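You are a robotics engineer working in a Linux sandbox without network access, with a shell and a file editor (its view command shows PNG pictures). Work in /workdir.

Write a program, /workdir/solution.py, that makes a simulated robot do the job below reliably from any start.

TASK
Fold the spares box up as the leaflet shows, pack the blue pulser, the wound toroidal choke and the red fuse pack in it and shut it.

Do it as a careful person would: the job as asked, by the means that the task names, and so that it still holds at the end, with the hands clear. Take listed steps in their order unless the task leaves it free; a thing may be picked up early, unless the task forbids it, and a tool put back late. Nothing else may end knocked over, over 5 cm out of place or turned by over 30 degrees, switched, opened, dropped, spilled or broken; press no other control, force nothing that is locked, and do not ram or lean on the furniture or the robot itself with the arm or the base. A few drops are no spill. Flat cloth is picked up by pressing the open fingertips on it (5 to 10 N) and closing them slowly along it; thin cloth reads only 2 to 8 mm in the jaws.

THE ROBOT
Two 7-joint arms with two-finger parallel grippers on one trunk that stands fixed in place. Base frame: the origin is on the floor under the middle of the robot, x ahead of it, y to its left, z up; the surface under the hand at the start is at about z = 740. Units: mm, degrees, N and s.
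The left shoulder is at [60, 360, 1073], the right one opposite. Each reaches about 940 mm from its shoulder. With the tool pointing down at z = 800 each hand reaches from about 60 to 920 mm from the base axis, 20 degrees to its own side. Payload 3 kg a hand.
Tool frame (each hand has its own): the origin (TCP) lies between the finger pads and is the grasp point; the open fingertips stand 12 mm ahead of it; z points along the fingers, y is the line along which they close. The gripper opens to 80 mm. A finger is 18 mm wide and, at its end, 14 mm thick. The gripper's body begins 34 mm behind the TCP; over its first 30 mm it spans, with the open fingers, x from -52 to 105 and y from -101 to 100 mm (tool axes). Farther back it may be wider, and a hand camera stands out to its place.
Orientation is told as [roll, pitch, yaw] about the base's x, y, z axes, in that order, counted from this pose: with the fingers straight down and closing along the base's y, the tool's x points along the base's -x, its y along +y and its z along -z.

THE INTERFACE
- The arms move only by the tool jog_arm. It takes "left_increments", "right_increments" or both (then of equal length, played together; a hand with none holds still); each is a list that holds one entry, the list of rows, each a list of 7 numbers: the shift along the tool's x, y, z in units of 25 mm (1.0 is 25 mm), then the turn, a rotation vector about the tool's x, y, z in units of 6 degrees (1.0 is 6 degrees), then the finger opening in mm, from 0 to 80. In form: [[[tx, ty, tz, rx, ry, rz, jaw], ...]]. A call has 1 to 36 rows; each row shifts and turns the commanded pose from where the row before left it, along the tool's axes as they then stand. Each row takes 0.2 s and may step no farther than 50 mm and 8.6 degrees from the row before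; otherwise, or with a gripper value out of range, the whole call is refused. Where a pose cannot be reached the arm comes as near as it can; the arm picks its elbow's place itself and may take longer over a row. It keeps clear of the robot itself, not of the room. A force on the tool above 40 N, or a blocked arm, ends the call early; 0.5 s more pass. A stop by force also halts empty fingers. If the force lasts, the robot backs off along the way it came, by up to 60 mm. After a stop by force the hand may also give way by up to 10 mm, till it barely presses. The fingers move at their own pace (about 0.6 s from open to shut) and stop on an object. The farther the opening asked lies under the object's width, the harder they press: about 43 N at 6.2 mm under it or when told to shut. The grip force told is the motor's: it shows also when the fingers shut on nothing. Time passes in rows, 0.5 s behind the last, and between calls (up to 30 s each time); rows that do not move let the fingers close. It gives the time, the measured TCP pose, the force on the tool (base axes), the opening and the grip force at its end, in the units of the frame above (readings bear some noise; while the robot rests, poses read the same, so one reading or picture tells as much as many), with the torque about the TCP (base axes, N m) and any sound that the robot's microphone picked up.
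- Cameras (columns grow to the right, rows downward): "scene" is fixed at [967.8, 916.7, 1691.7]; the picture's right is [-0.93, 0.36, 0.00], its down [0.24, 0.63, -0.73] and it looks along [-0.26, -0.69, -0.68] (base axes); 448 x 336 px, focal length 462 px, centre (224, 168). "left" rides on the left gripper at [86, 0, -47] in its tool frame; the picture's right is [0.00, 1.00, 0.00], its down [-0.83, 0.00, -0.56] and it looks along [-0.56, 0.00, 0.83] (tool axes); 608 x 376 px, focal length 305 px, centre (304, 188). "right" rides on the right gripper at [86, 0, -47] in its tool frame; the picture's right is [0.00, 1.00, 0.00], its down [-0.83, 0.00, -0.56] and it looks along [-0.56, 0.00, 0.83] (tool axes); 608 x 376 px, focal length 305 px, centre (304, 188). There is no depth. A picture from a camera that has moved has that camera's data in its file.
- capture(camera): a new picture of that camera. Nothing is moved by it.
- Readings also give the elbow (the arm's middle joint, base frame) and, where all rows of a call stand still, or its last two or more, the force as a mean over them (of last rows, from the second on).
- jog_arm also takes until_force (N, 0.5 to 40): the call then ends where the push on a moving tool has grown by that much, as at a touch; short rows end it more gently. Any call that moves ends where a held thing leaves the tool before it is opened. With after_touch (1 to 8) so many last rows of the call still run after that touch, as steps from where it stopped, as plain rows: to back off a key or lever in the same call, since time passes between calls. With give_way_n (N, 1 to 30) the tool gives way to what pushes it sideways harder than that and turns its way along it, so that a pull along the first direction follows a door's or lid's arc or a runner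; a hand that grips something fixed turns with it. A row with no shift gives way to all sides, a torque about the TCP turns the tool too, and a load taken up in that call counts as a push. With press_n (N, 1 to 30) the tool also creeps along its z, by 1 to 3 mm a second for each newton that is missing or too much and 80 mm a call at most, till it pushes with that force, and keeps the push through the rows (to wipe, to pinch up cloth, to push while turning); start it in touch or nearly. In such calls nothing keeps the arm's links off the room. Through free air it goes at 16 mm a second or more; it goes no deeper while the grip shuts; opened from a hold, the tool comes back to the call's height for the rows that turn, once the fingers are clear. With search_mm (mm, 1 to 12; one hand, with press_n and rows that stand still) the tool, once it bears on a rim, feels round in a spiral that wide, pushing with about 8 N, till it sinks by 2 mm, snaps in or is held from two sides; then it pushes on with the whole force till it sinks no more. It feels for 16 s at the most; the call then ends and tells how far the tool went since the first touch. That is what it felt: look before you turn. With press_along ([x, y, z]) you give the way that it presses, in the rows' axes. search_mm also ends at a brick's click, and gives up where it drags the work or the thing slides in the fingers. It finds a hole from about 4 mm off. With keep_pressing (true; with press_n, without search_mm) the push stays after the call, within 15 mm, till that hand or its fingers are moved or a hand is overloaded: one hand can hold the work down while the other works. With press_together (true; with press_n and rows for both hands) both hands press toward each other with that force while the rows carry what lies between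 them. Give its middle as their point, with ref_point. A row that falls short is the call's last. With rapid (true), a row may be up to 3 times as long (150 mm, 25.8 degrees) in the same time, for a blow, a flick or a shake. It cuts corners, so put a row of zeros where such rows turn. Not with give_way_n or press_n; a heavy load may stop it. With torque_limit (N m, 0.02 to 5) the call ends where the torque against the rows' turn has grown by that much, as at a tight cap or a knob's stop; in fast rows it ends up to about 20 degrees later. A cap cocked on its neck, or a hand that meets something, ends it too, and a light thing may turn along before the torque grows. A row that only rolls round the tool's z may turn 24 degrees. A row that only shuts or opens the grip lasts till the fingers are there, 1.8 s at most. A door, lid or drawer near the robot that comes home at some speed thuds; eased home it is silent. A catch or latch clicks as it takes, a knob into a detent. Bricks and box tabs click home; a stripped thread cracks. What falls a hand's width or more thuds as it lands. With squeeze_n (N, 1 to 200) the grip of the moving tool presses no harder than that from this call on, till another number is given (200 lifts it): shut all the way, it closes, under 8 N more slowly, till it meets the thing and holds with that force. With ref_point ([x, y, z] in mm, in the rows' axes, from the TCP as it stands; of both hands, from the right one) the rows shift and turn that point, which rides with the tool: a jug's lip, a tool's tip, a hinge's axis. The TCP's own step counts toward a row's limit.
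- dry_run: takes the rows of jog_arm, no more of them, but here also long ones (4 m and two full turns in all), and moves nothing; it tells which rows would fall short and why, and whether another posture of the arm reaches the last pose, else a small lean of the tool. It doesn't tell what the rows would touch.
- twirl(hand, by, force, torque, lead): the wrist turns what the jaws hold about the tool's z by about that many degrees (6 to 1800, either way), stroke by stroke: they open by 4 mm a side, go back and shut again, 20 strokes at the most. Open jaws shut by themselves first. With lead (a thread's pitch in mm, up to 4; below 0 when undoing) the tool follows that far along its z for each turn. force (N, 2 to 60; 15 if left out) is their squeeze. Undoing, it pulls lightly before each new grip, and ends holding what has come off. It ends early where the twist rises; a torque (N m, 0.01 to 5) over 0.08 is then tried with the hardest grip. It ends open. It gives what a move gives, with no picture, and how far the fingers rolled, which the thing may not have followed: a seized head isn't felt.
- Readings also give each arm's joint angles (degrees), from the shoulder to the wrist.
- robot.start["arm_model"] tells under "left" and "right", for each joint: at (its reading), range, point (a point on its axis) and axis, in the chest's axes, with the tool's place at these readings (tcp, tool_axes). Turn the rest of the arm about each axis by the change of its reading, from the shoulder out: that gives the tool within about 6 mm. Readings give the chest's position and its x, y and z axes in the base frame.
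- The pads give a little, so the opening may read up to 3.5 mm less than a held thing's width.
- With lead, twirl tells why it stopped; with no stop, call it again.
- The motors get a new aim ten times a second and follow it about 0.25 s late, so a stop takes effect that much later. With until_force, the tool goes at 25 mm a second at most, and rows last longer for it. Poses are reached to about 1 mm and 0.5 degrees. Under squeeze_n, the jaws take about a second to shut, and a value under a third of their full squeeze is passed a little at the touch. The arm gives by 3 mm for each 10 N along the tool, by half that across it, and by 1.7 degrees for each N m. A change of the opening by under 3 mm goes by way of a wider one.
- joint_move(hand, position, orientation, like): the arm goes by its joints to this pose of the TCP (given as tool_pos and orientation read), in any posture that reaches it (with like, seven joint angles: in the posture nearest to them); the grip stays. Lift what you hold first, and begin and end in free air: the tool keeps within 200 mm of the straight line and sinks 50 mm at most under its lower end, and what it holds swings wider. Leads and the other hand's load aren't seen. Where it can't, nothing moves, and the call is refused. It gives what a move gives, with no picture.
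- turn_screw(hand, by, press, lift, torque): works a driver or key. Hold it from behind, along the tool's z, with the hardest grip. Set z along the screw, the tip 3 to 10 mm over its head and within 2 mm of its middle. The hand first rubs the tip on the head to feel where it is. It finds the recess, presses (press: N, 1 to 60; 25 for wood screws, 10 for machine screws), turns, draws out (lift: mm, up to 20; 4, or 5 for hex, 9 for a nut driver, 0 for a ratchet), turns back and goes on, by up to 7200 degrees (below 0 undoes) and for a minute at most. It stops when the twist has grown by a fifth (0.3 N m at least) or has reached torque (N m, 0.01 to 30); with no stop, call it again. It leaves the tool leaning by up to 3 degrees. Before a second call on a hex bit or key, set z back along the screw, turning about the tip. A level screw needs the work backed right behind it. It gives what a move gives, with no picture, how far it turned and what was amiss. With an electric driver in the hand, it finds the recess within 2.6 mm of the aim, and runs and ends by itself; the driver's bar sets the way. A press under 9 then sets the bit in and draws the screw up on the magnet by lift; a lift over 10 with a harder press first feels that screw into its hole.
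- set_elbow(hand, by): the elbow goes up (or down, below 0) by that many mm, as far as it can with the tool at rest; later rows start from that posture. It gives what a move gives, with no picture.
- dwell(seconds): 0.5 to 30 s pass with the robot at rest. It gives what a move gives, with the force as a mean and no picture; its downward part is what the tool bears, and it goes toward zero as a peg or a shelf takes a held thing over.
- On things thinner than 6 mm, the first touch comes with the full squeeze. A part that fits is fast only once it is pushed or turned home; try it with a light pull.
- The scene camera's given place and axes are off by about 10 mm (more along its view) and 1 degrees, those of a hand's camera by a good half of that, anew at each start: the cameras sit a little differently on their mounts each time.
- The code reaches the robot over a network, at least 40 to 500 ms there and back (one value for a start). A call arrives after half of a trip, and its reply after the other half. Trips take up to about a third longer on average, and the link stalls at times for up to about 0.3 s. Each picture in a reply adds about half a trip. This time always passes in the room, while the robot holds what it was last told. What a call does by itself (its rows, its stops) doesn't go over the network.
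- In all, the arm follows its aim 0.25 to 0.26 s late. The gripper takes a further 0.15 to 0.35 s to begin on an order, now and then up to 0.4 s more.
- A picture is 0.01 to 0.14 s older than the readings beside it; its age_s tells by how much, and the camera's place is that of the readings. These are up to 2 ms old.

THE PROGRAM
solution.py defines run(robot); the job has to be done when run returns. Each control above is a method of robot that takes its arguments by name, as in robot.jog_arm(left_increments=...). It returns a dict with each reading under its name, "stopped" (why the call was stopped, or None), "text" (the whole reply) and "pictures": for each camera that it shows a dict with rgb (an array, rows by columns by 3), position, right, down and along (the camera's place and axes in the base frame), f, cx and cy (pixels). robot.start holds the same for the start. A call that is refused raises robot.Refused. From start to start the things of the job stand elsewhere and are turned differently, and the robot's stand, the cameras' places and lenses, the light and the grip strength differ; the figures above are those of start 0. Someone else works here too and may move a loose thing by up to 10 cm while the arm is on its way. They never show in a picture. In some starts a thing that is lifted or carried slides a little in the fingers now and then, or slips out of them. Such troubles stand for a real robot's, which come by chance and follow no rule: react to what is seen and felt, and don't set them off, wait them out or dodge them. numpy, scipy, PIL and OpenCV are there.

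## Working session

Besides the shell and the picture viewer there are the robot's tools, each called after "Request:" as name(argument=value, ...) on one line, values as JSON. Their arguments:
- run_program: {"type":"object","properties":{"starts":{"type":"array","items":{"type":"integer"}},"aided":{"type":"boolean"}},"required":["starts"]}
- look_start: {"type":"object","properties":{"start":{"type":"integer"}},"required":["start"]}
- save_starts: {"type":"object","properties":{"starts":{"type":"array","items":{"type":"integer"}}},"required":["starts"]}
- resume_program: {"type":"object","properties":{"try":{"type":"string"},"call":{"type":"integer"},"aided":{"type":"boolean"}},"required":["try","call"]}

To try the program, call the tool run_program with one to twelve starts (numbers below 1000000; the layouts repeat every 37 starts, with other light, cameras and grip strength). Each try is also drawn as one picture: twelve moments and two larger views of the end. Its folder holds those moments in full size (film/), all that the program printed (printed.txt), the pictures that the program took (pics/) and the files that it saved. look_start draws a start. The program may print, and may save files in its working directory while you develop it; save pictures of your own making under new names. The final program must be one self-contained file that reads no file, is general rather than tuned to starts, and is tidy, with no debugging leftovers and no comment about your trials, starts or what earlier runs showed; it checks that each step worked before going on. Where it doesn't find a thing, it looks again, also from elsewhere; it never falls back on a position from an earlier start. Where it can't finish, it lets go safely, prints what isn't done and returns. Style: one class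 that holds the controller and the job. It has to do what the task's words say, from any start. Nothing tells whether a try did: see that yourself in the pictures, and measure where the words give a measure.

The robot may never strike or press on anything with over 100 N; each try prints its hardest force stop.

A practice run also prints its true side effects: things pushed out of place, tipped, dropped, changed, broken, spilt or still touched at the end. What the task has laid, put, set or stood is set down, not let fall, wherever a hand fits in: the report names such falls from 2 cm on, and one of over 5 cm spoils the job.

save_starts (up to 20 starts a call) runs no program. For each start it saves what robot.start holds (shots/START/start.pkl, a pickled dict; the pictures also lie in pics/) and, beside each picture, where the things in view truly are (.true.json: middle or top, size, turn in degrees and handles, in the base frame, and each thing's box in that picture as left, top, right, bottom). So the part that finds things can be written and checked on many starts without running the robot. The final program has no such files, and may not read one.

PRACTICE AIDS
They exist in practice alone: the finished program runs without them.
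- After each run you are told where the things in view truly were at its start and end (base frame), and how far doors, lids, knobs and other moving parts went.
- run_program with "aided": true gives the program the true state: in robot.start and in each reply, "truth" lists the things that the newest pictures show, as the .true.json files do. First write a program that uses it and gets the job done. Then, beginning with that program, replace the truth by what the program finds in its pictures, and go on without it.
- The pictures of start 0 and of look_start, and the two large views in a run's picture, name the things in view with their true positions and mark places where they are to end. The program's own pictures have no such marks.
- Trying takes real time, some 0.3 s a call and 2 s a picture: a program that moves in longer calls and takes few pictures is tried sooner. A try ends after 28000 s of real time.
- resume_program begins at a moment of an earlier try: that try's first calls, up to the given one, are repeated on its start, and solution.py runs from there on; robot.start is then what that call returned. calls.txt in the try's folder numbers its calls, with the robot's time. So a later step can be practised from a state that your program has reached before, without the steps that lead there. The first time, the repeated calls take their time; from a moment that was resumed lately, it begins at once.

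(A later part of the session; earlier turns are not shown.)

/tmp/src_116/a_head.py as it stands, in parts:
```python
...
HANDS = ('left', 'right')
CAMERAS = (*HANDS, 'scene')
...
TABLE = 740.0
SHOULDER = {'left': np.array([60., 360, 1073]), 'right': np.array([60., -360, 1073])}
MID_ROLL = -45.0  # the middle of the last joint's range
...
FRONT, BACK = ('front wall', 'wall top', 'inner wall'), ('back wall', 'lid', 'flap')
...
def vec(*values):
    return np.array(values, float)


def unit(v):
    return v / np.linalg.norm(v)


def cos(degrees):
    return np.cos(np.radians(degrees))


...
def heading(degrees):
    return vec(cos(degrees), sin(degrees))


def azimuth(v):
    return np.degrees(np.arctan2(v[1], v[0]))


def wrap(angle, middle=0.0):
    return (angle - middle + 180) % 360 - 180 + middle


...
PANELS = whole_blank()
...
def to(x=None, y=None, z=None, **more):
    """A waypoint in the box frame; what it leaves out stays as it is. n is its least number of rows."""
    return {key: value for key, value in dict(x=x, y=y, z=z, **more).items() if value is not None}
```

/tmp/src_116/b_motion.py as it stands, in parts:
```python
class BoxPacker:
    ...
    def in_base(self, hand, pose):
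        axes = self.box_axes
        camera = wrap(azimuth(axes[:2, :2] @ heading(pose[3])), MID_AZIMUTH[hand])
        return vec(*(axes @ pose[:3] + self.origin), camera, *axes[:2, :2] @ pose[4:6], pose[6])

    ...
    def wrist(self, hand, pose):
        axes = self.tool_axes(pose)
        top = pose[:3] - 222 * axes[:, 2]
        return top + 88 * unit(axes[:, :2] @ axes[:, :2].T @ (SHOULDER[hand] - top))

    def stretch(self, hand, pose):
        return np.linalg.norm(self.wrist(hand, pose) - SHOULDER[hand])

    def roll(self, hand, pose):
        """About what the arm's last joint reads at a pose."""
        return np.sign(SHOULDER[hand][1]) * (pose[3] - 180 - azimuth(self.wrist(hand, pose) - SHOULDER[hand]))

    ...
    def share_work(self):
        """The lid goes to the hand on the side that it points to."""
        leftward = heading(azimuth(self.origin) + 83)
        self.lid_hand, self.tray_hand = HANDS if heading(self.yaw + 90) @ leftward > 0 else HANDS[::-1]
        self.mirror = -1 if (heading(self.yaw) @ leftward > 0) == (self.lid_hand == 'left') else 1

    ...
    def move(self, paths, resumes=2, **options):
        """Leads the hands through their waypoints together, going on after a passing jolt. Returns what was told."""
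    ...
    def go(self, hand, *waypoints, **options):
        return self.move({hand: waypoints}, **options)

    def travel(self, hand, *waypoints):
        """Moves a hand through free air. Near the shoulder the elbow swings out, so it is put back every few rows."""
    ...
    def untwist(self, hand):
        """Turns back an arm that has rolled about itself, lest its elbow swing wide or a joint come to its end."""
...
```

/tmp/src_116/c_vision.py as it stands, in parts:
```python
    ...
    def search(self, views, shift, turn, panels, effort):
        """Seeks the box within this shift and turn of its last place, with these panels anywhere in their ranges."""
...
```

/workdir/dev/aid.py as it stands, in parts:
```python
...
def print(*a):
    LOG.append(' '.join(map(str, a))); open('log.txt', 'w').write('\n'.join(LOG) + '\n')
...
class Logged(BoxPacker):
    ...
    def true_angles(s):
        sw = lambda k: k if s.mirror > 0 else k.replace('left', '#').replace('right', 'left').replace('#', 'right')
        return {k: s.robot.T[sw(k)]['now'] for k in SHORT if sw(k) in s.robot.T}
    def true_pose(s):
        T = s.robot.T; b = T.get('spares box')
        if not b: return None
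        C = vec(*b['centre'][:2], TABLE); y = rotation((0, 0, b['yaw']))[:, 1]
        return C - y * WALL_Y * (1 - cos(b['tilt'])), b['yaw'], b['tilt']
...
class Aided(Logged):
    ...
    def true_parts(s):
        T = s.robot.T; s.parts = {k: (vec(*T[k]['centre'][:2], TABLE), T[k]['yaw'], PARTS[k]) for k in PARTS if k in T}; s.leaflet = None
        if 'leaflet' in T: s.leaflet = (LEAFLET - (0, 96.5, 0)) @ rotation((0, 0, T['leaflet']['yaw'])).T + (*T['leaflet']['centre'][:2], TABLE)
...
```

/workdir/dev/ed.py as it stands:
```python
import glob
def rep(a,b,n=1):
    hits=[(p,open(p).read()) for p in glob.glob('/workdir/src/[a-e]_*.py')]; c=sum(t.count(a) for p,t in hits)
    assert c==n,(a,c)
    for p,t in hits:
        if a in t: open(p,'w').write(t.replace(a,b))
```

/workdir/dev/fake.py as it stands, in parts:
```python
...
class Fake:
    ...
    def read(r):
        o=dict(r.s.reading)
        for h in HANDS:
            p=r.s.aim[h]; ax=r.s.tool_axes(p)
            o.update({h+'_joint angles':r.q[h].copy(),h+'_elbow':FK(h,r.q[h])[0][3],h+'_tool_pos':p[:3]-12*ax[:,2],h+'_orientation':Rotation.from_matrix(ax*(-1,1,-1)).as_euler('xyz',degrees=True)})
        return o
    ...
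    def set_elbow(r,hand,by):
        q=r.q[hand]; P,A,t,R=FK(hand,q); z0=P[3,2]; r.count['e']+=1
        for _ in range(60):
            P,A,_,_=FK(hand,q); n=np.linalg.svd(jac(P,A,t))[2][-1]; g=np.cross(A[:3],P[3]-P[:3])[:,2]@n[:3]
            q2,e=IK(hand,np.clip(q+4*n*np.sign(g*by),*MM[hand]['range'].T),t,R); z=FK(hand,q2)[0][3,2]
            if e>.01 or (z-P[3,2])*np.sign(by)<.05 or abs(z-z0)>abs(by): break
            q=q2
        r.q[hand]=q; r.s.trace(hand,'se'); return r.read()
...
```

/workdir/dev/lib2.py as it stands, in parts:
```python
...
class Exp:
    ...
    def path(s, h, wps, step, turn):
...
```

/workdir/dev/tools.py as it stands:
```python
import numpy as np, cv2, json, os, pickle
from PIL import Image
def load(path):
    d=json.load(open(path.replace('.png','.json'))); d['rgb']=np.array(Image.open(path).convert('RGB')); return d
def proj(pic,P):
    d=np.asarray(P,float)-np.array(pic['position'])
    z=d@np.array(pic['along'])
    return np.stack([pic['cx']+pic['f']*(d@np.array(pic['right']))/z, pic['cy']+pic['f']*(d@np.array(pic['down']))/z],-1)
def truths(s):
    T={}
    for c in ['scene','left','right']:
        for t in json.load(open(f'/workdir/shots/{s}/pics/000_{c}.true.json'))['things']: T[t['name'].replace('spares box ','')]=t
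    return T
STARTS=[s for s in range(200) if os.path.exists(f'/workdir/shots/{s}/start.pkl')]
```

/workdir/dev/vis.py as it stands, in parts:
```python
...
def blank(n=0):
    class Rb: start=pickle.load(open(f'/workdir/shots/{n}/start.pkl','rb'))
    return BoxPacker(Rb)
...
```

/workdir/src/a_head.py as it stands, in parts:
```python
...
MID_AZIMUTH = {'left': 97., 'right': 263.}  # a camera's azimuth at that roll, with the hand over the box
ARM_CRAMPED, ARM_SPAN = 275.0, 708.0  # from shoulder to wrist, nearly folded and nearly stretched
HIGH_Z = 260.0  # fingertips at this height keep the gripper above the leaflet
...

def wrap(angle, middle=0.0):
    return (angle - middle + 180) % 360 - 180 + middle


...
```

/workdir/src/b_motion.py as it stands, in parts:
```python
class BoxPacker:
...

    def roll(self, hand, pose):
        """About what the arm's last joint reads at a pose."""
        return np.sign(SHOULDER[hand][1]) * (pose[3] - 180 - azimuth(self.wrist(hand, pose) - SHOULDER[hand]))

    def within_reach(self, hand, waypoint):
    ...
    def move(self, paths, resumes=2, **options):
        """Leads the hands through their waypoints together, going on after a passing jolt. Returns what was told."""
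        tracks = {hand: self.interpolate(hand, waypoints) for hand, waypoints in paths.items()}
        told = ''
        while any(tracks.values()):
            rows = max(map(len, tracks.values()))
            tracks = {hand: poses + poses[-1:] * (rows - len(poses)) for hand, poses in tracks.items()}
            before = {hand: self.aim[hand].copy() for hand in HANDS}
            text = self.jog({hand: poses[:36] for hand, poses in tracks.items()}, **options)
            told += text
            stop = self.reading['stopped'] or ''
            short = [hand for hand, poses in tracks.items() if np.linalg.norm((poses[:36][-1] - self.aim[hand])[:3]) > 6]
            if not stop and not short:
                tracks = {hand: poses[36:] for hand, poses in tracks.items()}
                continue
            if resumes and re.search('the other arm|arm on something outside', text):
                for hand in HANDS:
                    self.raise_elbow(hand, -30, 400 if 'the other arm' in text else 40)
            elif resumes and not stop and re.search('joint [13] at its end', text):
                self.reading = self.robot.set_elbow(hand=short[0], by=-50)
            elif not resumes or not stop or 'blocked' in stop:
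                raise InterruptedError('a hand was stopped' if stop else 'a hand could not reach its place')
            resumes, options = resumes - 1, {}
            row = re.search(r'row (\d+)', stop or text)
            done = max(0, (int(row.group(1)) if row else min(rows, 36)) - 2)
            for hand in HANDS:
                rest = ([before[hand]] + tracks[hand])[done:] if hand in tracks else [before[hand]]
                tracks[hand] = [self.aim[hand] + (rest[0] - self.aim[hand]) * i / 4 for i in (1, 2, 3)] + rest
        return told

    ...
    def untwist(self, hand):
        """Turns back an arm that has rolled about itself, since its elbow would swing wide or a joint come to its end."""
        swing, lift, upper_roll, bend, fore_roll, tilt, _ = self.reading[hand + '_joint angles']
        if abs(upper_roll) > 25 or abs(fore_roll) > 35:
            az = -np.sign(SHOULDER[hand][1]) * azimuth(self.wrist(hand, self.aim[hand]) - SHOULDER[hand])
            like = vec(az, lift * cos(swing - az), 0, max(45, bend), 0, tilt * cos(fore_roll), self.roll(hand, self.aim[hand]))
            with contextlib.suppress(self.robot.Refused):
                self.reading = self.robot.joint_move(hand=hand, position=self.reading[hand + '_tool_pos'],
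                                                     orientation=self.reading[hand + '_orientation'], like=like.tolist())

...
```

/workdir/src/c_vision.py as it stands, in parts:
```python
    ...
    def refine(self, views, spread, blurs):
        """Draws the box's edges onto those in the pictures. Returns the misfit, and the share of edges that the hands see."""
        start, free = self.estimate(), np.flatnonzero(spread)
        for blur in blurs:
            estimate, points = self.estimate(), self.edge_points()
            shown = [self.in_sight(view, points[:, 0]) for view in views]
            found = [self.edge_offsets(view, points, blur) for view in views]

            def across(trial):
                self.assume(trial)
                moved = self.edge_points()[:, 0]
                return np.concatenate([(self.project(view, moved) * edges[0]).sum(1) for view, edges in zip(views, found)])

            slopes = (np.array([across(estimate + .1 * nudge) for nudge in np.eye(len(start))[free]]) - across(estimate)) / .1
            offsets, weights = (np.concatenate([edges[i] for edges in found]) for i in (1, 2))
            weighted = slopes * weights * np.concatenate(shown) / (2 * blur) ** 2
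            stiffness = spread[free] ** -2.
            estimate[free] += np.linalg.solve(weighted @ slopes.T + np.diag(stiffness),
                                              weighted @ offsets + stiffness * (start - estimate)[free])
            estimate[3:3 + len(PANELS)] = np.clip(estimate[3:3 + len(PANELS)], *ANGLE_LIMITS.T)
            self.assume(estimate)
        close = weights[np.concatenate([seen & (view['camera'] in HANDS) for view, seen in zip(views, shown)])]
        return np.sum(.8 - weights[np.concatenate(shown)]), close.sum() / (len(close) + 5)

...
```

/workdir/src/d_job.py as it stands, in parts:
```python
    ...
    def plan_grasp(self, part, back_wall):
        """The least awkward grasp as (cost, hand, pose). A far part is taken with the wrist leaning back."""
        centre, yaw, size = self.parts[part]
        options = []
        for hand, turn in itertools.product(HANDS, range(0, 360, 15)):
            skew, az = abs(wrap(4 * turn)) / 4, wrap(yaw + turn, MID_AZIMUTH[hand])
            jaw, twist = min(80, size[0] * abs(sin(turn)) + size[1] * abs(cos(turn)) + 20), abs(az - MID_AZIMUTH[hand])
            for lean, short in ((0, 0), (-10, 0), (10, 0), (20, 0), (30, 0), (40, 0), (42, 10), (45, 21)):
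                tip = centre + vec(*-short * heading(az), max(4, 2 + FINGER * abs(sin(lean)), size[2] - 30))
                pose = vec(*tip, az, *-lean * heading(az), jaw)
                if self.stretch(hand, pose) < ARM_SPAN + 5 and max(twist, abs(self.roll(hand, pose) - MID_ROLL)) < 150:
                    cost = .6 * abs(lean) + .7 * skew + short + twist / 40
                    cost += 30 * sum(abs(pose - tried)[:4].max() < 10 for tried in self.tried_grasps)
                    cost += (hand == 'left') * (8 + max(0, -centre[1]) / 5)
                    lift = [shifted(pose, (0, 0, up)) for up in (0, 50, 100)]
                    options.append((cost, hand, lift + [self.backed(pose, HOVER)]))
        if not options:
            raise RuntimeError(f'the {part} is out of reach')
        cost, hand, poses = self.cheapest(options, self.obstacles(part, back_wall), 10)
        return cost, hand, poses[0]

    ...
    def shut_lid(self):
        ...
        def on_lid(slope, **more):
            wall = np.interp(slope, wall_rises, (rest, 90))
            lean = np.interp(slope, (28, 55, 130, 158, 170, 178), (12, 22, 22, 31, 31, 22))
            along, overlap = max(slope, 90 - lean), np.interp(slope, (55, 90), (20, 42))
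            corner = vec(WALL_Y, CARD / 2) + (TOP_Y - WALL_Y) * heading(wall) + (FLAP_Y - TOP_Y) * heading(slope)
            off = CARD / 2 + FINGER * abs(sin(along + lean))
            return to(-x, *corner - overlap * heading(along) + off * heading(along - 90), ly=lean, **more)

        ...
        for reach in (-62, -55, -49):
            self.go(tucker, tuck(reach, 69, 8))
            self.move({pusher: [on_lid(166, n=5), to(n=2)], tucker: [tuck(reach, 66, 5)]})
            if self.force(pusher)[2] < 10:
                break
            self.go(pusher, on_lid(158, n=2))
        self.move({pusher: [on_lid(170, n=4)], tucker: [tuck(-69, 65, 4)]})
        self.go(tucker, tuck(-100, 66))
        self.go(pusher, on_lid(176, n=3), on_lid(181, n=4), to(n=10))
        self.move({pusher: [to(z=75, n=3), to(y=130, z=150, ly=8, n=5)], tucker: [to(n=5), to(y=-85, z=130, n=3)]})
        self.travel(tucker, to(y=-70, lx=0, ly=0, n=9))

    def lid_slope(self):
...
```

```bash
cd /workdir && grep -E 'slide|yaw' runs/118_start278/log.txt | sed 's/  */ /g' | cut -c1-150; dev/G 115_start294 166 175; cat > /tmp/sl.py <<'P'
import sys; sys.path.insert(0,'/workdir/dev')
exec(open('/workdir/dev/vis.py').read())
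import os
for d in sorted(glob.glob('/workdir/runs/11[4-8]*')):
    if not os.path.exists(d+'/records.pkl'): continue
    R=[pickle.loads(r) for r in pickle.load(open(d+'/records.pkl','rb'))]
    ns=[int(l.split()[0][1:]) for l in open(d+'/log.txt') if ' shut_lid ' in l]
    if not ns: continue
    rr=[r for r in R if ns[0]<=r['n']<=ns[0]+12]; st=rr[0]['state']; h=st['tray_hand']; q=np.array([r['q'][h] for r in rr])
    s=blank(); s.__dict__.update(st)
    print(d[14:],int(d.split('start')[1])%37,h,st['origin'][:2],round(wrap(st['yaw'])),'q1',abs(q[:,0]).max(),'q3',abs(q[:,2]).max(),'q4',q[:,3].max(),'q6',q[:,5].min(),'stretch',round(s.stretch(h,s.in_base(h,vec(25,-120,0,-90,0,-18,30)))),[round(s.stretch(s.lid_hand,s.in_base(s.lid_hand,vec(*p,30)))) for p in((-35,283,0,180,0,0),(-25,290,0,90,0,12))])
P
python3 /tmp/sl.py
```

```text
yaw 258 [516.8 -79.3 740. ] left 1 err[-0.2 -0.3 -0.2] 
#11 slide_blank t39 A[-50.6 104.6 13.3] F[0 1 1] w60 B[ 44.6 -145.6 13.6] F[0 0 1] w60 | box=[ 0 -21]0t0
#16 slide_blank t49 A[-50. 125.3 14. ] F[0 0 0] w60 B[ 44.8 -126.3 13.8] F[0 0 0] w60 | box=[ 0 -7]-1t0
#143 slide_tray t390 B[ -2.3 -196.3 23.8] F[0 1 0] w50 | box=[ -1 -121]-0t0 WT=85 er=2
#188 slide_tray t522 B[ -0.3 -95.1 21.1] F[ 0 -1 0] w50 | box=[ -2 -19]-0t0 WT=83 IW=96
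#166 rise t436 B[81.8 -52.6 192.4] F[0 -1 -1] w39 | 
#169 fit // q0.83 err[-1. -1.6 0.3] BW27/-0
#169 part pack True [-1.5 -1.1 -0.2] least0.86
#170 travel t442 A[-48.2 248.2 198.5] F[1 0 1] w60 | box=[-2 0]-0t0
#171 travel t444 A[-119. 279.2 198.8] F[0 0 -1] w60 | 
#172 travel t445 A[-233.3 325.3 201.3] F[0 0 0] w60 | BW=28
#173 travel t447 A[-337.6 372.4 197.4] F[0 0 0] w60 | 
#174 travel t448 A[-337. 372.4 300.5] F[0 0 0] w60 | 
#175 travel t450 A[-423.2 399.7 300.4] F[1 0 0] w60 |
115_start231 9 right [502.7 -32.1] -43 q1 71.2 q3 36.8 q4 158.2 q6 -15.8 stretch 325 [555, 590]
115_start262 3 right [511.4  37.1] -57 q1 38.4 q3 8.0 q4 152.9 q6 -10.0 stretch 359 [607, 651]
115_start265 6 right [490.9   5.6] -59 q1 39.4 q3 6.3 q4 159.2 q6 -14.2 stretch 327 [600, 643]
115_start267 8 right [519.3 -32.5] -42 q1 42.0 q3 10.7 q4 157.2 q6 -14.0 stretch 340 [564, 598]
115_start274 15 left [506.7   8.4] -112 q1 41.1 q3 18.4 q4 158.7 q6 -14.9 stretch 332 [654, 701]
115_start276 17 right [482.6 -10.8] -27 q1 31.3 q3 23.6 q4 156.4 q6 -17.7 stretch 344 [454, 479]
115_start278 19 right [359.5 -52.4] -100 q1 80.3 q3 112.9 q4 160.0 q6 -26.0 stretch 276 [646, 697]
115_start279 20 left [478.6 -21.5] -114 q1 52.7 q3 29.5 q4 158.4 q6 -16.5 stretch 331 [612, 659]
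115_start284 25 right [443.4 -69.4] -80 q1 66.9 q3 27.2 q4 172.8 q6 -27.1 stretch 265 [663, 711]
115_start286 27 right [563.9  54.4] 85 q1 21.3 q3 15.4 q4 77.3 q6 66.0 stretch 705 [269, 250]
115_start294 35 right [ 636.2 -120.1] 67 q1 16.3 q3 5.9 q4 102.2 q6 45.8 stretch 675 [399, 365]
115_start295 36 right [506.1   6.8] -45 q1 40.2 q3 4.9 q4 155.7 q6 -12.1 stretch 344 [559, 597]
117_start297 1 right [443.7  29. ] -88 q1 120.4 q3 63.8 q4 157.0 q6 -17.7 stretch 349 [647, 698]
117_start303 7 left [468.2  21.8] -102 q1 69.4 q3 33.0 q4 164.4 q6 -21.9 stretch 307 [659, 707]
117_start306 10 right [401.2  17.5] -86 q1 147.6 q3 84.2 q4 163.3 q6 -20.9 stretch 316 [608, 658]
117_start340 7 left [464.3  27.8] -102 q1 65.7 q3 26.8 q4 166.0 q6 -22.5 stretch 301 [656, 705]
118_start274 15 left [507.    6.9] -112 q1 41.7 q3 17.8 q4 158.4 q6 -14.5 stretch 333 [653, 700]
118_start275 16 right [489.7 -77.4] -68 q1 23.0 q3 20.3 q4 167.8 q6 -20.6 stretch 283 [665, 709]
118_start278 19 right [363.9 -47.4] -101 q1 163.5 q3 110.9 q4 164.2 q6 -4.8 stretch 285 [650, 702]
118_start279 20 left [475.1 -16.8] -114 q1 53.8 q3 29.6 q4 159.1 q6 -16.2 stretch 325 [609, 655]
118_start280 21 right [440.3  16. ] -74 q1 71.2 q3 26.7 q4 163.7 q6 -20.7 stretch 312 [604, 652]
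118_start300 4 right [428.5 -22.2] -88 q1 145.0 q3 111.1 q4 166.4 q6 -23.8 stretch 300 [653, 703]
118_start303 7 left [469.   24.1] -101 q1 69.2 q3 27.5 q4 164.4 q6 -22.7 stretch 307 [662, 711]
118_start306 10 right [398.5  18.1] -87 q1 148.5 q3 83.9 q4 162.5 q6 -22.3 stretch 316 [606, 656]
```

```bash
cd /workdir && cat > /tmp/q.py <<'P'
import sys,pickle,glob,numpy as np
for a in sys.argv[1:]:
    d=glob.glob('/workdir/runs/'+a+'*')[0]; R=[pickle.loads(r) for r in pickle.load(open(d+'/records.pkl','rb'))]
    ns=[int(l.split()[0][1:]) for l in open(d+'/log.txt') if ' shut_lid ' in l]; print(a); last=0
    for r in R:
        if r['n']-ns[0] in(-1,0,1,2,4,6,9,10,11,12,13,14,15,16,17) and r['n']!=last:
            h=r['state']['tray_hand']; last=r['n']; print(' ',r['n'],np.round(r['q'][h]).astype(int).tolist(),np.round(r['meas'][h][:6]).astype(int).tolist())
P
python3 /tmp/q.py 118_start278 118_start300 118_start306 | tr -d ','
```

```text
118_start278
  294 [44 -17 16 162 7 35 64] [251 -50 912 169 0 0]
  295 [-21 -46 111 159 90 23 20] [252 -51 811 168 -19 -4]
  297 [129 36 -45 151 106 6 -3] [269 -55 767 168 -19 -4]
  299 [144 25 -55 162 70 1 34] [235 -47 806 168 -19 -4]
  301 [121 22 -43 158 75 -4 17] [287 -58 805 169 -19 -4]
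  304 [133 23 -48 160 72 -2 28] [251 -51 803 168 -19 -4]
  305 [133 23 -48 160 72 -2 28] [251 -51 803 168 -19 -4]
  306 [164 28 -83 164 58 11 37] [269 -52 853 168 -19 -4]
  308 [164 27 -84 165 58 10 37] [270 -57 853 168 -19 -4]
  310 [164 27 -84 164 60 10 34] [271 -55 854 169 -19 -4]
  311 [164 27 -84 164 61 10 34] [271 -55 854 169 -19 -4]
  312 [164 27 -84 164 61 10 34] [271 -55 854 169 -19 -4]
118_start300
  275 [32 -14 18 154 7 40 42] [321 -53 939 183 0 0]
  276 [-38 -44 111 153 108 25 -24] [322 -52 812 183 -17 -12]
  278 [64 24 -10 160 8 -24 44] [339 -52 767 183 -17 -12]
  280 [76 13 -15 166 21 -19 39] [304 -54 808 183 -17 -12]
  282 [64 16 -13 160 11 -16 38] [359 -50 805 183 -17 -12]
  285 [71 15 -13 164 17 -18 39] [322 -52 804 183 -17 -12]
  286 [71 15 -13 164 17 -18 39] [323 -52 804 183 -17 -12]
  287 [142 9 -80 161 52 -1 8] [345 -52 870 183 -17 -12]
  288 [145 17 -86 157 50 14 10] [350 -50 870 183 -12 -8]
  290 [36 -1 10 156 -4 18 48] [355 -50 869 183 -6 -4]
  291 [36 1 10 151 0 28 44] [360 -51 869 183 0 0]
  292 [36 -9 10 149 3 40 42] [360 -50 940 183 0 0]
118_start306
  264 [56 -12 0 152 1 40 52] [291 -17 940 184 0 0]
  265 [115 27 -66 156 -65 -19 119] [292 -15 813 184 -17 -12]
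  267 [71 25 -8 158 18 -22 42] [311 -14 767 184 -18 -12]
  269 [87 14 -15 162 34 -16 35] [275 -15 809 183 -17 -12]
  271 [75 17 -13 158 24 -14 34] [329 -13 804 184 -17 -12]
  274 [81 16 -13 161 30 -17 35] [292 -14 805 184 -17 -12]
  275 [81 16 -13 161 30 -17 35] [292 -14 804 184 -17 -12]
  276 [145 13 -77 159 49 1 18] [316 -13 871 184 -17 -12]
  277 [148 18 -84 156 47 15 19] [320 -13 872 184 -12 -8]
  279 [51 0 1 154 -7 20 55] [325 -12 871 184 -6 -4]
  280 [51 2 1 149 0 29 49] [330 -12 871 184 0 0]
  281 [50 -8 2 147 0 41 48] [330 -13 942 184 0 0]
```

```bash
cd /workdir && cat > /tmp/lk.py <<'P'
import sys; sys.path.insert(0,'/workdir/dev')
exec(open('/workdir/dev/vis.py').read())
import os
s=blank(); E=[]
for d in sorted(glob.glob('/workdir/runs/11[5-8]*')):
    if not os.path.exists(d+'/records.pkl'): continue
    for r in map(pickle.loads,pickle.load(open(d+'/records.pkl','rb'))):
        for h in HANDS:
            q=r['q'][h]; pose=r['meas'][h]
            if abs(q[2])<6 and abs(q[4])<6:
                reach=s.wrist(h,pose)-SHOULDER[h]; span=np.linalg.norm(reach)
                def corner(a,b,c): return np.degrees(np.arccos(np.clip((a*a+b*b-c*c)/(2*a*b),-1,1)))
                lift=np.degrees(np.arccos(reach[2]/span))-corner(327,span,393)-14.6
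                bend=206.8-corner(327,393,span)
                E.append((span,lift-q[1],bend-q[3],180-lift-bend+pose[4:6]@heading(azimuth(reach))-q[5]))
E=np.array(E)
for a,b in((0,300),(300,450),(450,650),(650,730)):
    e=E[(E[:,0]>a)&(E[:,0]<=b),1:]; print(a,b,len(e),e.mean(0),abs(e).max(0))
P
python3 /tmp/lk.py; cat runs/11[5-8]*/log.txt | grep joint_move | python3 -c "
import sys,re,numpy as np
L=sys.stdin.readlines(); Q=np.array([[float(x) for x in re.findall(r'-?\d+\.',l)][:7] for l in L if l[0]=='#']); print(len(L),len(Q),((abs(Q[:,2])>25)|(abs(Q[:,4])>35)).sum())"
```

```text
0 300 45 [-0.6  0.1  0.4] [0.8 0.5 0.7]
300 450 1198 [-0.3  0.   0.3] [0.8 0.6 0.6]
450 650 885 [-0.4  0.2  0.1] [0.8 1.  0.4]
650 730 185 [-0.4  0.3  0. ] [1.4 2.1 0.9]
271 269 110
```

```bash
cd /workdir && python3 - <<'P'
exec(open('/workdir/dev/ed.py').read())
rep("np.sum(.8 - weights","np.sum(.45 - weights")
rep('''    def roll(self, hand, pose):
        """About what the arm's last joint reads at a pose."""
        return np.sign(SHOULDER[hand][1]) * (pose[3] - 180 - azimuth(self.wrist(hand, pose) - SHOULDER[hand]))
''','''    def posture(self, hand, pose):
        """About what the joints read at a pose when the elbow points straight up."""
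        reach = self.wrist(hand, pose) - SHOULDER[hand]
        span, az, side = min(np.linalg.norm(reach), ARM_SPAN + 4), azimuth(reach), np.sign(SHOULDER[hand][1])
        lift = np.degrees(np.arccos(unit(reach)[2])) - corner_angle(UPPER_ARM, span, FOREARM) - ELBOW_CRANKS[0]
        bend = 180 + sum(ELBOW_CRANKS) - corner_angle(UPPER_ARM, FOREARM, span)
        tilt = 180 - lift - bend + pose[4:6] @ heading(az)
        return vec(-side * az, lift, 0, bend, 0, tilt, side * (pose[3] - 180 - az))
''')
rep('''        swing, lift, upper_roll, bend, fore_roll, tilt, _ = self.reading[hand + '_joint angles']
        if abs(upper_roll) > 25 or abs(fore_roll) > 35:
            pose = self.aim[hand]
            az = -np.sign(SHOULDER[hand][1]) * azimuth(self.wrist(hand, pose) - SHOULDER[hand])
            like = vec(az, lift * cos(swing - az), 0, max(45, bend), 0, tilt * cos(fore_roll), self.roll(hand, pose))
''','''        _, _, upper_roll, _, fore_roll, _, _ = self.reading[hand + '_joint angles']
        if abs(upper_roll) > 25 or abs(fore_roll) > 35:
            like = self.posture(hand, self.aim[hand])
''')
rep('''                if self.stretch(hand, pose) < ARM_SPAN + 5 and max(twist, abs(self.roll(hand, pose) - MID_ROLL)) < 150:
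                    cost = .6 * abs(lean) + .7 * skew + short + twist / 40
''','''                roll = abs(self.posture(hand, pose)[6] - MID_ROLL)
                if self.stretch(hand, pose) < ARM_SPAN + 5 and max(twist, roll) < 150:
                    cost = .6 * abs(lean) + .7 * skew + short + twist / 40
                    cost += (size[2] > 44) * 3 * max(0, 40 - lean * abs(heading(turn)[np.argmin(size[:2])]))
''')
rep('''        """The least awkward grasp as (cost, hand, pose). A far part is taken with the wrist leaning back."""
''','''        """The least awkward grasp as (cost, hand, pose).

        The wrist leans back for a far part, and for one that stands on edge, so that it lies down when set down.
        """
''')
rep('''ARM_CRAMPED, ARM_SPAN =''','''UPPER_ARM, FOREARM = 327.0, 393.0
ELBOW_CRANKS = (14.3, 12.5)  # angles by which the elbow lies off the axes of the upper arm and the forearm
ARM_CRAMPED, ARM_SPAN =''')
rep('''def wrap(angle''','''def corner_angle(side, other_side, opposite):
    return np.degrees(np.arccos(np.clip((side ** 2 + other_side ** 2 - opposite ** 2) / (2 * side * other_side), -1, 1)))


def wrap(angle''')
rep("def corner_angle(side, other_side, opposite):\n    return np.degrees(np.arccos(np.clip((side ** 2 + other_side ** 2 - opposite ** 2) / (2 * side * other_side), -1, 1)))",
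'def corner_angle(a, b, opposite):\n    return np.degrees(np.arccos(np.clip((a ** 2 + b ** 2 - opposite ** 2) / (2 * a * b), -1, 1)))')
rep('''        self.go(pusher, on_lid(176, n=3), on_lid(181, n=4), to(n=10))
        self.move({pusher: [to(z=75, n=3), to(y=130, z=150, ly=8, n=5)], tucker: [to(n=5), to(y=-85, z=130, n=3)]})
        self.travel(tucker, to(y=-70, lx=0, ly=0, n=9))
''','''        self.go(pusher, on_lid(176, n=3), on_lid(181, n=4), to(n=10), to(z=75, n=3), to(y=130, z=150, ly=8, n=5))
        self.go(tucker, to(y=-95, z=85, lx=sway / 2, ly=-9, n=3))
        self.untwist(tucker)
        self.travel(tucker, to(y=-70, z=130, lx=0, ly=0, n=3))
''')
rep('''            elif resumes and not stop and re.search('joint [13] at its end', text):
                self.reading = self.robot.set_elbow(hand=short[0], by=-50)
''','''            elif resumes and not stop and wound_up:
                self.reading = self.robot.set_elbow(hand=wound_up.group(1), by=-50)
                if self.aim[wound_up.group(1)][2] > TABLE + 75:
                    self.untwist(wound_up.group(1))
''')
rep('''            if resumes and re.search('the other arm|arm on''','''            wound_up = re.search('(left|right) hand out of reach.*joint [13] at its end', text)
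            if resumes and re.search('the other arm|arm on''')
P
grep -h 'out of reach' runs/*/log.txt | sed 's/.*\/\/ //; s/[0-9][0-9.]*/N/g' | cut -c1-130 | sort | uniq -c | sort -rn | head -5
ls runs/116_start297/pics | grep png | tail -22 | tr '\n' ' '; dev/G 118_start280 44 50; dev/G 118_start303 198 203
```

```text
     52 left hand out of reach, approached as far as the arm can: row N (row N: the arm would meet the other arm; short by N mm and N degr
     33 right hand out of reach, approached as far as the arm can: row N (row N: the arm would meet the other arm; short by N mm and N deg
     17 right hand out of reach, approached as far as the arm can: row N (row N: joint N at its end (N is at the shoulder); short by N mm 
     10 right hand out of reach, approached as far as the arm can: row N (row N: joint N, N at its end (N is at the shoulder); short by N 
      8 left hand out of reach, approached as far as the arm can: row N (row N: the arm is stretched; short by N mm and N degrees)
246_right.png 248_left.png 249_right.png 250_scene.png 253_right.png 268_right.png 270_left.png 271_right.png 272_scene.png 281_right.png 297_right.png 299_left.png 300_right.png 301_scene.png 304_right.png 316_right.png 318_left.png 319_right.png 320_scene.png 340_left.png 341_right.png 342_scene.png #44 bear_on t99 B[138.7 0.1 1.6] F[10 0 2] w30 | 
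#45 bear_on t101 B[138.7 0.3 1.4] F[13 -1 3] w30 | 
#46 lift_edge t103 B[126.6 0.7 32.1] F[13 -2 5] w30 | box=[-1 0]0t0 RS=40
#47 lift_edge t105 B[147.9 0.1 1.6] F[0 0 0] w30 | box=[4 0]0t0 RS=15
#48 fold_panel t112 B[62.7 2.6 25.1] F[1 -1 5] w30 | box=[3 2]0t0 RS=142 RF=-18 RB=-18 // stopped in row 28 (left hand): the arm was blocked (hand on something outside); 
left q[28. 35. 5. 126. 24. 12. -63.] e[275. 237. 1284.] right q[-1. 42. 31. 115. -13. 26. -74.] e[325. -321. 1259.]
folding the second side: a hand was stopped
#49 let_go t113 A[-29.8 1.8 5.] F[-1 0 1] w80 | 
#50 let_go t116 B[63.4 2.7 28.] F[1 0 3] w70 | box=[0 3]-1t0 RS=135 RF=-9 RB=-9
#198 part pulser True [1.5 -0.8 -0.5] least0.6
#199 travel t486 A[-80.7 399.1 77.9] F[1 0 0] w79 | 
#200 pick t488 A[-81.6 424.2 36.5] F[1 -1 1] w79 | 
#201 pick t490 A[-80.5 441.4 4.8] F[0 0 0] w79 | box=[0 -1]1t7 BW=24 // stopped in row 4 (right hand): t
#202 pick t492 A[-80.6 441. 4.8] F[0 0 0] w46 | box=[0 -1]1t6
#203 travel t494 A[-80.5 443.1 96.9] F[0 0 -1] w46 | box=[0 -2]1t0
```

```bash
cd /workdir && python3 - <<'P'
exec(open('/workdir/dev/ed.py').read())
rep("joint [13] at its end'","joint [13][, 0-9]* at its end'")
P
for r in 275 303; do grep -m1 shut_lid runs/118_start$r/log.txt | cut -c1-20; done; dev/V 116_start297 0.5 4 246 249 253 268; dev/mk 's.shut()' Logged 118_start278 293
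```

```text
#264 shut_lid t669 A
#277 shut_lid t588 A
```

Request:
resume_program(try="118_start278", call=293, aided=true)

```text
start 278: the program ran to its end; ended at 769 s after 20 calls; force stops 0; side effects: none; picture: runs/119_start278/film.png
truly, at the start (base frame, mm): spares box middle [517.0, -79.0, 741.0], turned -102.0 degrees; blue pulser middle [907.0, -283.0, 750.0], turned -36.0 degrees; spares box inside top [518.0, -80.0, 743.0], turned -102.0 degrees; wound toroidal choke middle [746.0, -296.0, 750.0], turned -26.0 degrees; red fuse pack middle [328.0, -269.0, 750.0], turned 66.0 degrees; leaflet middle [541.0, -489.0, 873.0], turned -173.0 degrees; spares box left front ear middle [437.0, 46.0, 741.0], turned to -0.0 degrees (shut 90.0, open 0.0); spares box left side middle [539.0, 24.0, 741.0], turned to -0.0 degrees (shut 90.0, open 0.0); spares box front wall middle [416.0, -57.0, 741.0], turned to -0.0 degrees (shut 90.0, open 0.0); spares box wall top middle [389.0, -51.0, 741.0], turned to -0.0 degrees (shut 90.0, open 0.0); spares box inner wall middle [363.0, -46.0, 741.0], turned to 0.0 degrees (shut 90.0, open 0.0); spares box left back ear middle [639.0, 2.0, 741.0], turned to 0.0 degrees (shut 90.0, open 0.0); spares box back wall middle [618.0, -101.0, 741.0], turned to -0.0 degrees (shut 90.0, open 0.0); spares box right front ear middle [392.0, -160.0, 741.0], turned to -0.0 degrees (shut 90.0, open 0.0); spares box right side middle [494.0, -182.0, 741.0], turned to 0.0 degrees (shut 90.0, open 0.0); spares box right back ear middle [595.0, -204.0, 741.0], turned to 0.0 degrees (shut 90.0, open 0.0)
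truly, at the end (base frame, mm): spares box wall top middle [283.0, -34.0, 790.0], turned to 82.8 degrees (shut 90.0, open 0.0); spares box lid middle [363.0, -48.0, 788.0], turned to 92.5 degrees (shut 90.0, open 0.0); spares box inner wall middle [286.0, -35.0, 767.0], turned to 96.3 degrees (shut 90.0, open 0.0); spares box lid flap middle [290.0, -35.0, 766.0], turned to 87.6 degrees (shut 90.0, open 0.0); spares box front wall middle [279.0, -33.0, 766.0], turned to 89.4 degrees (shut 90.0, open 0.0); spares box right lid wing middle [348.0, -121.0, 769.0], turned to 99.0 degrees (shut 90.0, open 0.0); spares box right side middle [343.0, -127.0, 766.0], turned to 90.1 degrees (shut 90.0, open 0.0); spares box back wall middle [436.0, -61.0, 766.0], turned to 88.9 degrees (shut 90.0, open 0.0); spares box left lid wing middle [374.0, 25.0, 769.0], turned to 99.0 degrees (shut 90.0, open 0.0); spares box left side middle [372.0, 33.0, 766.0], turned to 89.3 degrees (shut 90.0, open 0.0)
truly, parts that move: spares box left front ear turns from 90 (shut) to 0 (open) degrees: -0 at the start, -46.8 to 90.1 on the way, 89.6 at the end; spares box left side turns from 90 (shut) to 0 (open) degrees: -0 at the start, -0 to 151.6 on the way, 89.3 at the end; spares box front wall turns from 90 (shut) to 0 (open) degrees: -0 at the start, -0.2 to 90.6 on the way, 89.4 at the end; spares box wall top turns from 90 (shut) to 0 (open) degrees: -0 at the start, -0 to 89 on the way, 82.8 at the end; spares box inner wall turns from 90 (shut) to 0 (open) degrees: 0 at the start, 0 to 135.1 on the way, 96.3 at the end; spares box left back ear turns from 90 (shut) to 0 (open) degrees: 0 at the start, -46.7 to 95.9 on the way, 89.5 at the end; spares box back wall turns from 90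 (shut) to 0 (open) degrees: -0 at the start, -1 to 90.5 on the way, 88.9 at the end; spares box right front ear turns from 90 (shut) to 0 (open) degrees: -0 at the start, -61.4 to 90.8 on the way, 89.6 at the end
```

```bash
cd /workdir && dev/S 119; python3 /tmp/q.py 119 | tr -d ','; grep -E 'joint_move|fit' runs/119*/log.txt; dev/mk 's.shut()' Logged 118_start300 274
```

```text
== 119_start278
  end LS89 RS90 LF90 RF90 LB89 RB88 FW89 WT83 IW96 BW90 LW99 RW99 FL88 LID92
119
  294 [44 -17 15 162 8 35 64] [251 -50 912 169 0 0]
  295 [-21 -46 111 159 91 23 20] [252 -52 811 168 -19 -4]
  297 [105 24 -34 165 16 -15 70] [270 -54 767 168 -19 -4]
  299 [139 19 -58 168 31 -5 64] [235 -48 807 168 -19 -4]
  301 [119 18 -50 166 23 -8 60] [288 -59 805 168 -19 -4]
  304 [130 19 -53 167 29 -7 62] [252 -52 804 168 -19 -4]
  305 [130 19 -53 167 29 -7 62] [252 -51 804 168 -19 -4]
  306 [144 12 -76 164 26 8 54] [265 -53 825 168 -10 -2]
  308 [85 -7 -34 160 -9 27 71] [289 -58 868 169 0 0]
  310 [53 -16 0 158 0 38 65] [288 -58 926 168 0 0]
#296 joint_move right [137.  18. -61. 168.  26.  -5.  64.]
#307 joint_move right [ 85.   2. -33. 164. -36.  10.  99.]
#309 joint_move right [ 54.  -6.  -1. 160.  -1.  26.  65.]
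#313 fit q0.77 err[ 0.4  0.  -0.1] 
```

Request:
resume_program(try="118_start300", call=274, aided=true)

```text
start 300: the program ran to its end; ended at 630 s after 23 calls; force stops 3, the hardest at 45 N; side effects: none; picture: runs/120_start300/film.png
truly, at the start (base frame, mm): spares box middle [505.0, -14.0, 741.0], turned -90.0 degrees; blue pulser middle [556.0, -195.0, 750.0], turned -71.0 degrees; spares box inside top [507.0, -14.0, 743.0], turned -90.0 degrees; wound toroidal choke middle [652.0, -195.0, 750.0], turned 15.0 degrees; red fuse pack middle [365.0, -227.0, 750.0], turned -136.0 degrees; leaflet middle [515.0, -393.0, 873.0], turned 176.0 degrees; spares box left back ear middle [609.0, 91.0, 741.0], turned to 0.0 degrees (shut 90.0, open 0.0); spares box left lid wing middle [710.0, 80.0, 741.0], turned to 0.0 degrees (shut 90.0, open 0.0); spares box left side middle [506.0, 92.0, 741.0], turned to 0.0 degrees (shut 90.0, open 0.0); spares box back wall middle [609.0, -15.0, 741.0], turned to -0.0 degrees (shut 90.0, open 0.0); spares box lid middle [707.0, -15.0, 741.0], turned to 0.0 degrees (shut 90.0, open 0.0); spares box left front ear middle [401.0, 92.0, 741.0], turned to -0.0 degrees (shut 90.0, open 0.0); spares box lid flap middle [800.0, -16.0, 741.0], turned to 0.0 degrees (shut 90.0, open 0.0); spares box right back ear middle [607.0, -120.0, 741.0], turned to 0.0 degrees (shut 90.0, open 0.0); spares box right front ear middle [400.0, -119.0, 741.0], turned to -0.0 degrees (shut 90.0, open 0.0); spares box front wall middle [402.0, -13.0, 741.0], turned to -0.0 degrees (shut 90.0, open 0.0)
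truly, at the end (base frame, mm): spares box middle [532.0, -48.0, 742.0], turned -70.0 degrees; blue pulser middle [503.0, -227.0, 750.0], turned -75.0 degrees; spares box inside top [534.0, -48.0, 743.0], turned -70.0 degrees; wound toroidal choke middle [652.0, -195.0, 750.0], turned 15.0 degrees; red fuse pack middle [437.0, 7.0, 763.0], turned -88.0 degrees; spares box inner wall middle [384.0, -102.0, 742.0], turned to 0.6 degrees (shut 90.0, open 0.0); spares box wall top middle [409.0, -93.0, 742.0], turned to 0.9 degrees (shut 90.0, open 0.0); spares box left front ear middle [399.0, 12.0, 754.0], turned to -1.0 degrees (shut 90.0, open 0.0); spares box front wall middle [435.0, -83.0, 742.0], turned to 0.0 degrees (shut 90.0, open 0.0); spares box left back ear middle [581.0, 62.0, 776.0], turned to 74.2 degrees (shut 90.0, open 0.0); spares box left side middle [498.0, 47.0, 755.0], turned to 33.8 degrees (shut 90.0, open 0.0); spares box right front ear middle [470.0, -183.0, 742.0], turned to 0.4 degrees (shut 90.0, open 0.0); spares box back wall middle [629.0, -13.0, 742.0], turned to -0.0 degrees (shut 90.0, open 0.0); spares box left lid wing middle [692.0, 111.0, 742.0], turned to 1.0 degrees (shut 90.0, open 0.0); spares box lid middle [722.0, 20.0, 741.0], turned to 0.0 degrees (shut 90.0, open 0.0); spares box right side middle [568.0, -148.0, 742.0], turned to 0.2 degrees (shut 90.0, open 0.0)
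truly, parts that move: spares box left back ear turns from 90 (shut) to 0 (open) degrees: 0 at the start, -24.6 to 103.8 on the way, 74.2 at the end; spares box left lid wing turns from 90 (shut) to 0 (open) degrees: 0 at the start, 0 to 1 on the way, 1 at the end; spares box left side turns from 90 (shut) to 0 (open) degrees: 0 at the start, 0 to 145.2 on the way, 33.8 at the end; spares box back wall turns from 90 (shut) to 0 (open) degrees: -0 at the start, -0.2 to 1 on the way, -0 at the end; spares box lid turns from 90 (shut) to 0 (open) degrees: 0 at the start, -0.1 to 0.1 on the way, 0 at the end; spares box left front ear turns from 90 (shut) to 0 (open) degrees: -0 at the start, -24.7 to 0.7 on the way, -1 at the end; spares box lid flap turns from 90 (shut) to 0 (open) degrees: 0 at the start, 0 to 0.1 on the way, 0.1 at the end; spares box right back ear turns from 90 (shut) to 0 (open) degrees: 0 at the start, 0 to 1.2 on the way, 1 at the end
```

```bash
cd /workdir && dev/S 120; python3 /tmp/q.py 120 | tr -d ','; grep -E 'joint_move|fit' runs/120*/log.txt
```

```text
== 120_start300
  #293 fit // q0.30 err[-97.9 4.5 -13. ] LS87/34 RS88/0 LF84/-1 RF76/0 LB90/74 RB95/1 FW84/0 LW95/1 RW98/0 slope262/2
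  #297 fit // q0.39 err[-105.8 -39. 0.3] LS92/34 RS85/0 LF82/-1 RF86/0 LB95/74 RB92/1 FW81/0 LW95/1 RW89/0 slope255/2
  le "solution.py", line 1329, in shut
  self.step('shutting the lid', self.is_shut, self.shut_lid, dict(zip(BACK, (89, 92, 87))))
  ~~~~~~~~~^^^^^^^^^^^^^^^^^^^^^^^^^^^^^^^^^^^^^^^^^^^^^^^^^^^^^^^^^^^^^^^^^^^^^^^^^^^^^^^^
  File "solution.py", line 809, in step
  self.survey(expected or {})
  ~~~~~~~~~~~^^^^^^^^^^^^^^^^
  File "solution.py", line 1415, in survey
  def survey(s, e): super().survey(e); s.dump()
  ~~~~~~~~~~~~~~^^^
  File "solution.py", line 792, in survey
  raise RuntimeError('the box was not found again')
  RuntimeError: the box was not found again
  end LS34 LB74
120
  275 [33 -14 18 154 7 40 42] [321 -53 939 183 0 0]
  276 [-39 -42 112 153 108 23 -25] [321 -52 812 183 -18 -12]
  278 [59 24 -5 160 14 -24 39] [338 -52 767 182 -17 -12]
  280 [70 13 -8 166 27 -19 34] [302 -53 809 182 -17 -12]
  282 [60 15 -8 160 18 -16 33] [358 -51 806 182 -17 -12]
  285 [66 15 -7 164 23 -19 34] [321 -51 804 182 -17 -12]
  286 [66 15 -7 164 23 -19 34] [322 -52 804 182 -17 -12]
  287 [97 10 -41 159 26 5 28] [335 -51 825 183 -9 -6]
  289 [53 1 -8 150 0 29 43] [361 -50 869 183 0 0]
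  290 [53 -9 -7 148 -2 40 45] [360 -49 939 183 0 0]
  293 [53 -9 -7 148 -2 40 45] [360 -49 939 183 0 0]
#277 joint_move right [ 70.  12. -10. 164.  24. -17.  34.]
#288 joint_move right [ 60.   7. -14. 160. -15.   4.  60.]
#293 fit // q0.30 err[-97.9   4.5 -13. ] LS87/34 RS88/0 LF84/-1 RF76/0 LB90/74 RB95/1 FW84/0 LW95/1 RW98/0 slope262/2
#297 fit // q0.39 err[-105.8  -39.     0.3] LS92/34 RS85/0 LF82/-1 RF86/0 LB95/74 RB92/1 FW81/0 LW95/1 RW89/0 slope255/2
```

View /workdir/pics/a.png

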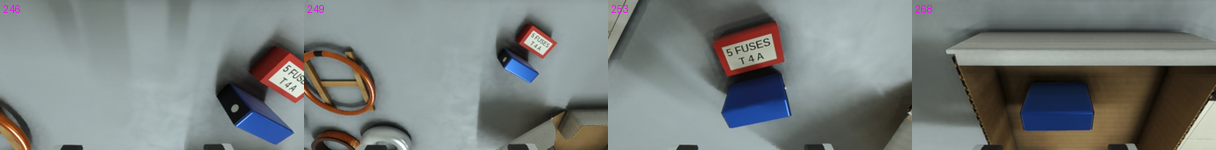

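```bash
cd /workdir && cat > /tmp/init.txt <<'P'
[s.robot.capture(camera=c) for c in CAMERAS]; s.origin, s.yaw, _ = s.true_pose(); s.first_origin = s.origin; s.share_work(); s.angle.update({k: 89 for k in PANELS if 'ear' in k or 'side' in k or k in FRONT}); s.angle.update(s.true_angles()); Aided.true_parts(s); s.free_z = 200.
P
dev/mk "$(cat /tmp/init.txt); s.step('p', lambda: s.packed(PULSER), lambda: s.transfer(PULSER, *PLACES[PULSER], CARD))" Logged
```

```text
(no output)
```

Request:
resume_program(try="116_start297", call=250, aided=true)

```text
start 297: the program ran to its end; ended at 601 s after 3 calls; force stops 0; side effects: kit choke is still touched; picture: runs/121_start297/film.png
truly, at the start (base frame, mm): spares box middle [553.0, 31.0, 741.0], turned -91.0 degrees; blue pulser middle [772.0, -183.0, 750.0], turned 91.0 degrees; spares box inside top [555.0, 31.0, 743.0], turned -91.0 degrees; wound toroidal choke middle [447.0, -240.0, 750.0], turned -167.0 degrees; red fuse pack middle [642.0, -201.0, 750.0], turned 151.0 degrees; leaflet middle [588.0, -381.0, 873.0], turned 179.0 degrees; spares box left side middle [555.0, 136.0, 741.0], turned to -0.0 degrees (shut 90.0, open 0.0); spares box left back ear middle [658.0, 134.0, 741.0], turned to 0.0 degrees (shut 90.0, open 0.0); spares box back wall middle [656.0, 28.0, 741.0], turned to -0.0 degrees (shut 90.0, open 0.0); spares box left front ear middle [450.0, 138.0, 741.0], turned to -0.0 degrees (shut 90.0, open 0.0); spares box left lid wing middle [759.0, 122.0, 741.0], turned to 0.0 degrees (shut 90.0, open 0.0); spares box front wall middle [450.0, 33.0, 741.0], turned to -0.0 degrees (shut 90.0, open 0.0); spares box wall top middle [422.0, 33.0, 741.0], turned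 to -0.0 degrees (shut 90.0, open 0.0); spares box lid middle [754.0, 26.0, 741.0], turned to 0.0 degrees (shut 90.0, open 0.0); spares box inner wall middle [395.0, 34.0, 741.0], turned to 0.0 degrees (shut 90.0, open 0.0); spares box right side middle [551.0, -75.0, 741.0], turned to 0.0 degrees (shut 90.0, open 0.0)
truly, at the end (base frame, mm): spares box middle [447.0, 26.0, 741.0], turned -88.0 degrees; blue pulser middle [424.0, 2.0, 766.0], turned 176.0 degrees; spares box inside top [448.0, 26.0, 743.0], turned -88.0 degrees; wound toroidal choke middle [487.0, -1.0, 839.0], turned 130.0 degrees; red fuse pack middle [641.0, -201.0, 750.0], turned 151.0 degrees; spares box right back ear middle [526.0, -26.0, 765.0], turned to 85.4 degrees (shut 90.0, open 0.0); spares box right side middle [450.0, -56.0, 766.0], turned to 90.4 degrees (shut 90.0, open 0.0); spares box back wall middle [547.0, 29.0, 753.0], turned to 28.8 degrees (shut 90.0, open 0.0); spares box left back ear middle [522.0, 83.0, 766.0], turned to 86.1 degrees (shut 90.0, open 0.0); spares box wall top middle [371.0, 23.0, 790.0], turned to 82.7 degrees (shut 90.0, open 0.0); spares box left side middle [444.0, 107.0, 766.0], turned to 88.8 degrees (shut 90.0, open 0.0); spares box inner wall middle [375.0, 23.0, 767.0], turned to 96.3 degrees (shut 90.0, open 0.0); spares box front wall middle [367.0, 23.0, 766.0], turned to 89.4 degrees (shut 90.0, open 0.0); spares box right lid wing middle [629.0, -42.0, 818.0], turned to 98.7 degrees (shut 90.0, open 0.0); spares box lid middle [633.0, 32.0, 800.0], turned to -0.2 degrees (shut 90.0, open 0.0); spares box left lid wing middle [624.0, 106.0, 818.0], turned to 98.8 degrees (shut 90.0, open 0.0)
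truly, parts that move: spares box left side turns from 90 (shut) to 0 (open) degrees: -0 at the start, -0 to 153.1 on the way, 88.8 at the end; spares box left back ear turns from 90 (shut) to 0 (open) degrees: 0 at the start, -52.4 to 95.4 on the way, 86.1 at the end; spares box back wall turns from 90 (shut) to 0 (open) degrees: -0 at the start, -0.8 to 29.1 on the way, 28.8 at the end; spares box left front ear turns from 90 (shut) to 0 (open) degrees: -0 at the start, -52.5 to 90.3 on the way, 89.6 at the end; spares box left lid wing turns from 90 (shut) to 0 (open) degrees: 0 at the start, 0 to 172 on the way, 98.8 at the end; spares box front wall turns from 90 (shut) to 0 (open) degrees: -0 at the start, -0.1 to 90.6 on the way, 89.4 at the end; spares box wall top turns from 90 (shut) to 0 (open) degrees: -0 at the start, -0 to 88.6 on the way, 82.7 at the end; spares box lid turns from 90 (shut) to 0 (open) degrees: 0 at the start, -0.3 to 8.4 on the way, -0.2 at the end
```

```bash
cd /workdir && dev/G 121 0 60 | grep -v travel;  dev/V 121 0.5 4 $(ls runs/121*/pics | grep right.png | cut -c1-3 | sed 's/^0*\(.\)/\1/' | tail -4)
```

```text
awk: fatal: cannot open file `/workdir/runs/121_start297/log.txt' for reading: No such file or directory
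```

View /workdir/pics/a.png

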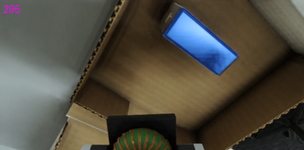

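```bash
cd /workdir && awk '$1>190 && $1<250 && /capture/{printf "%s ",$1}' runs/116_start297/calls.txt
```

```text
191 202 203 204 207 209 210 211 214 228 230 231 232 241 
```

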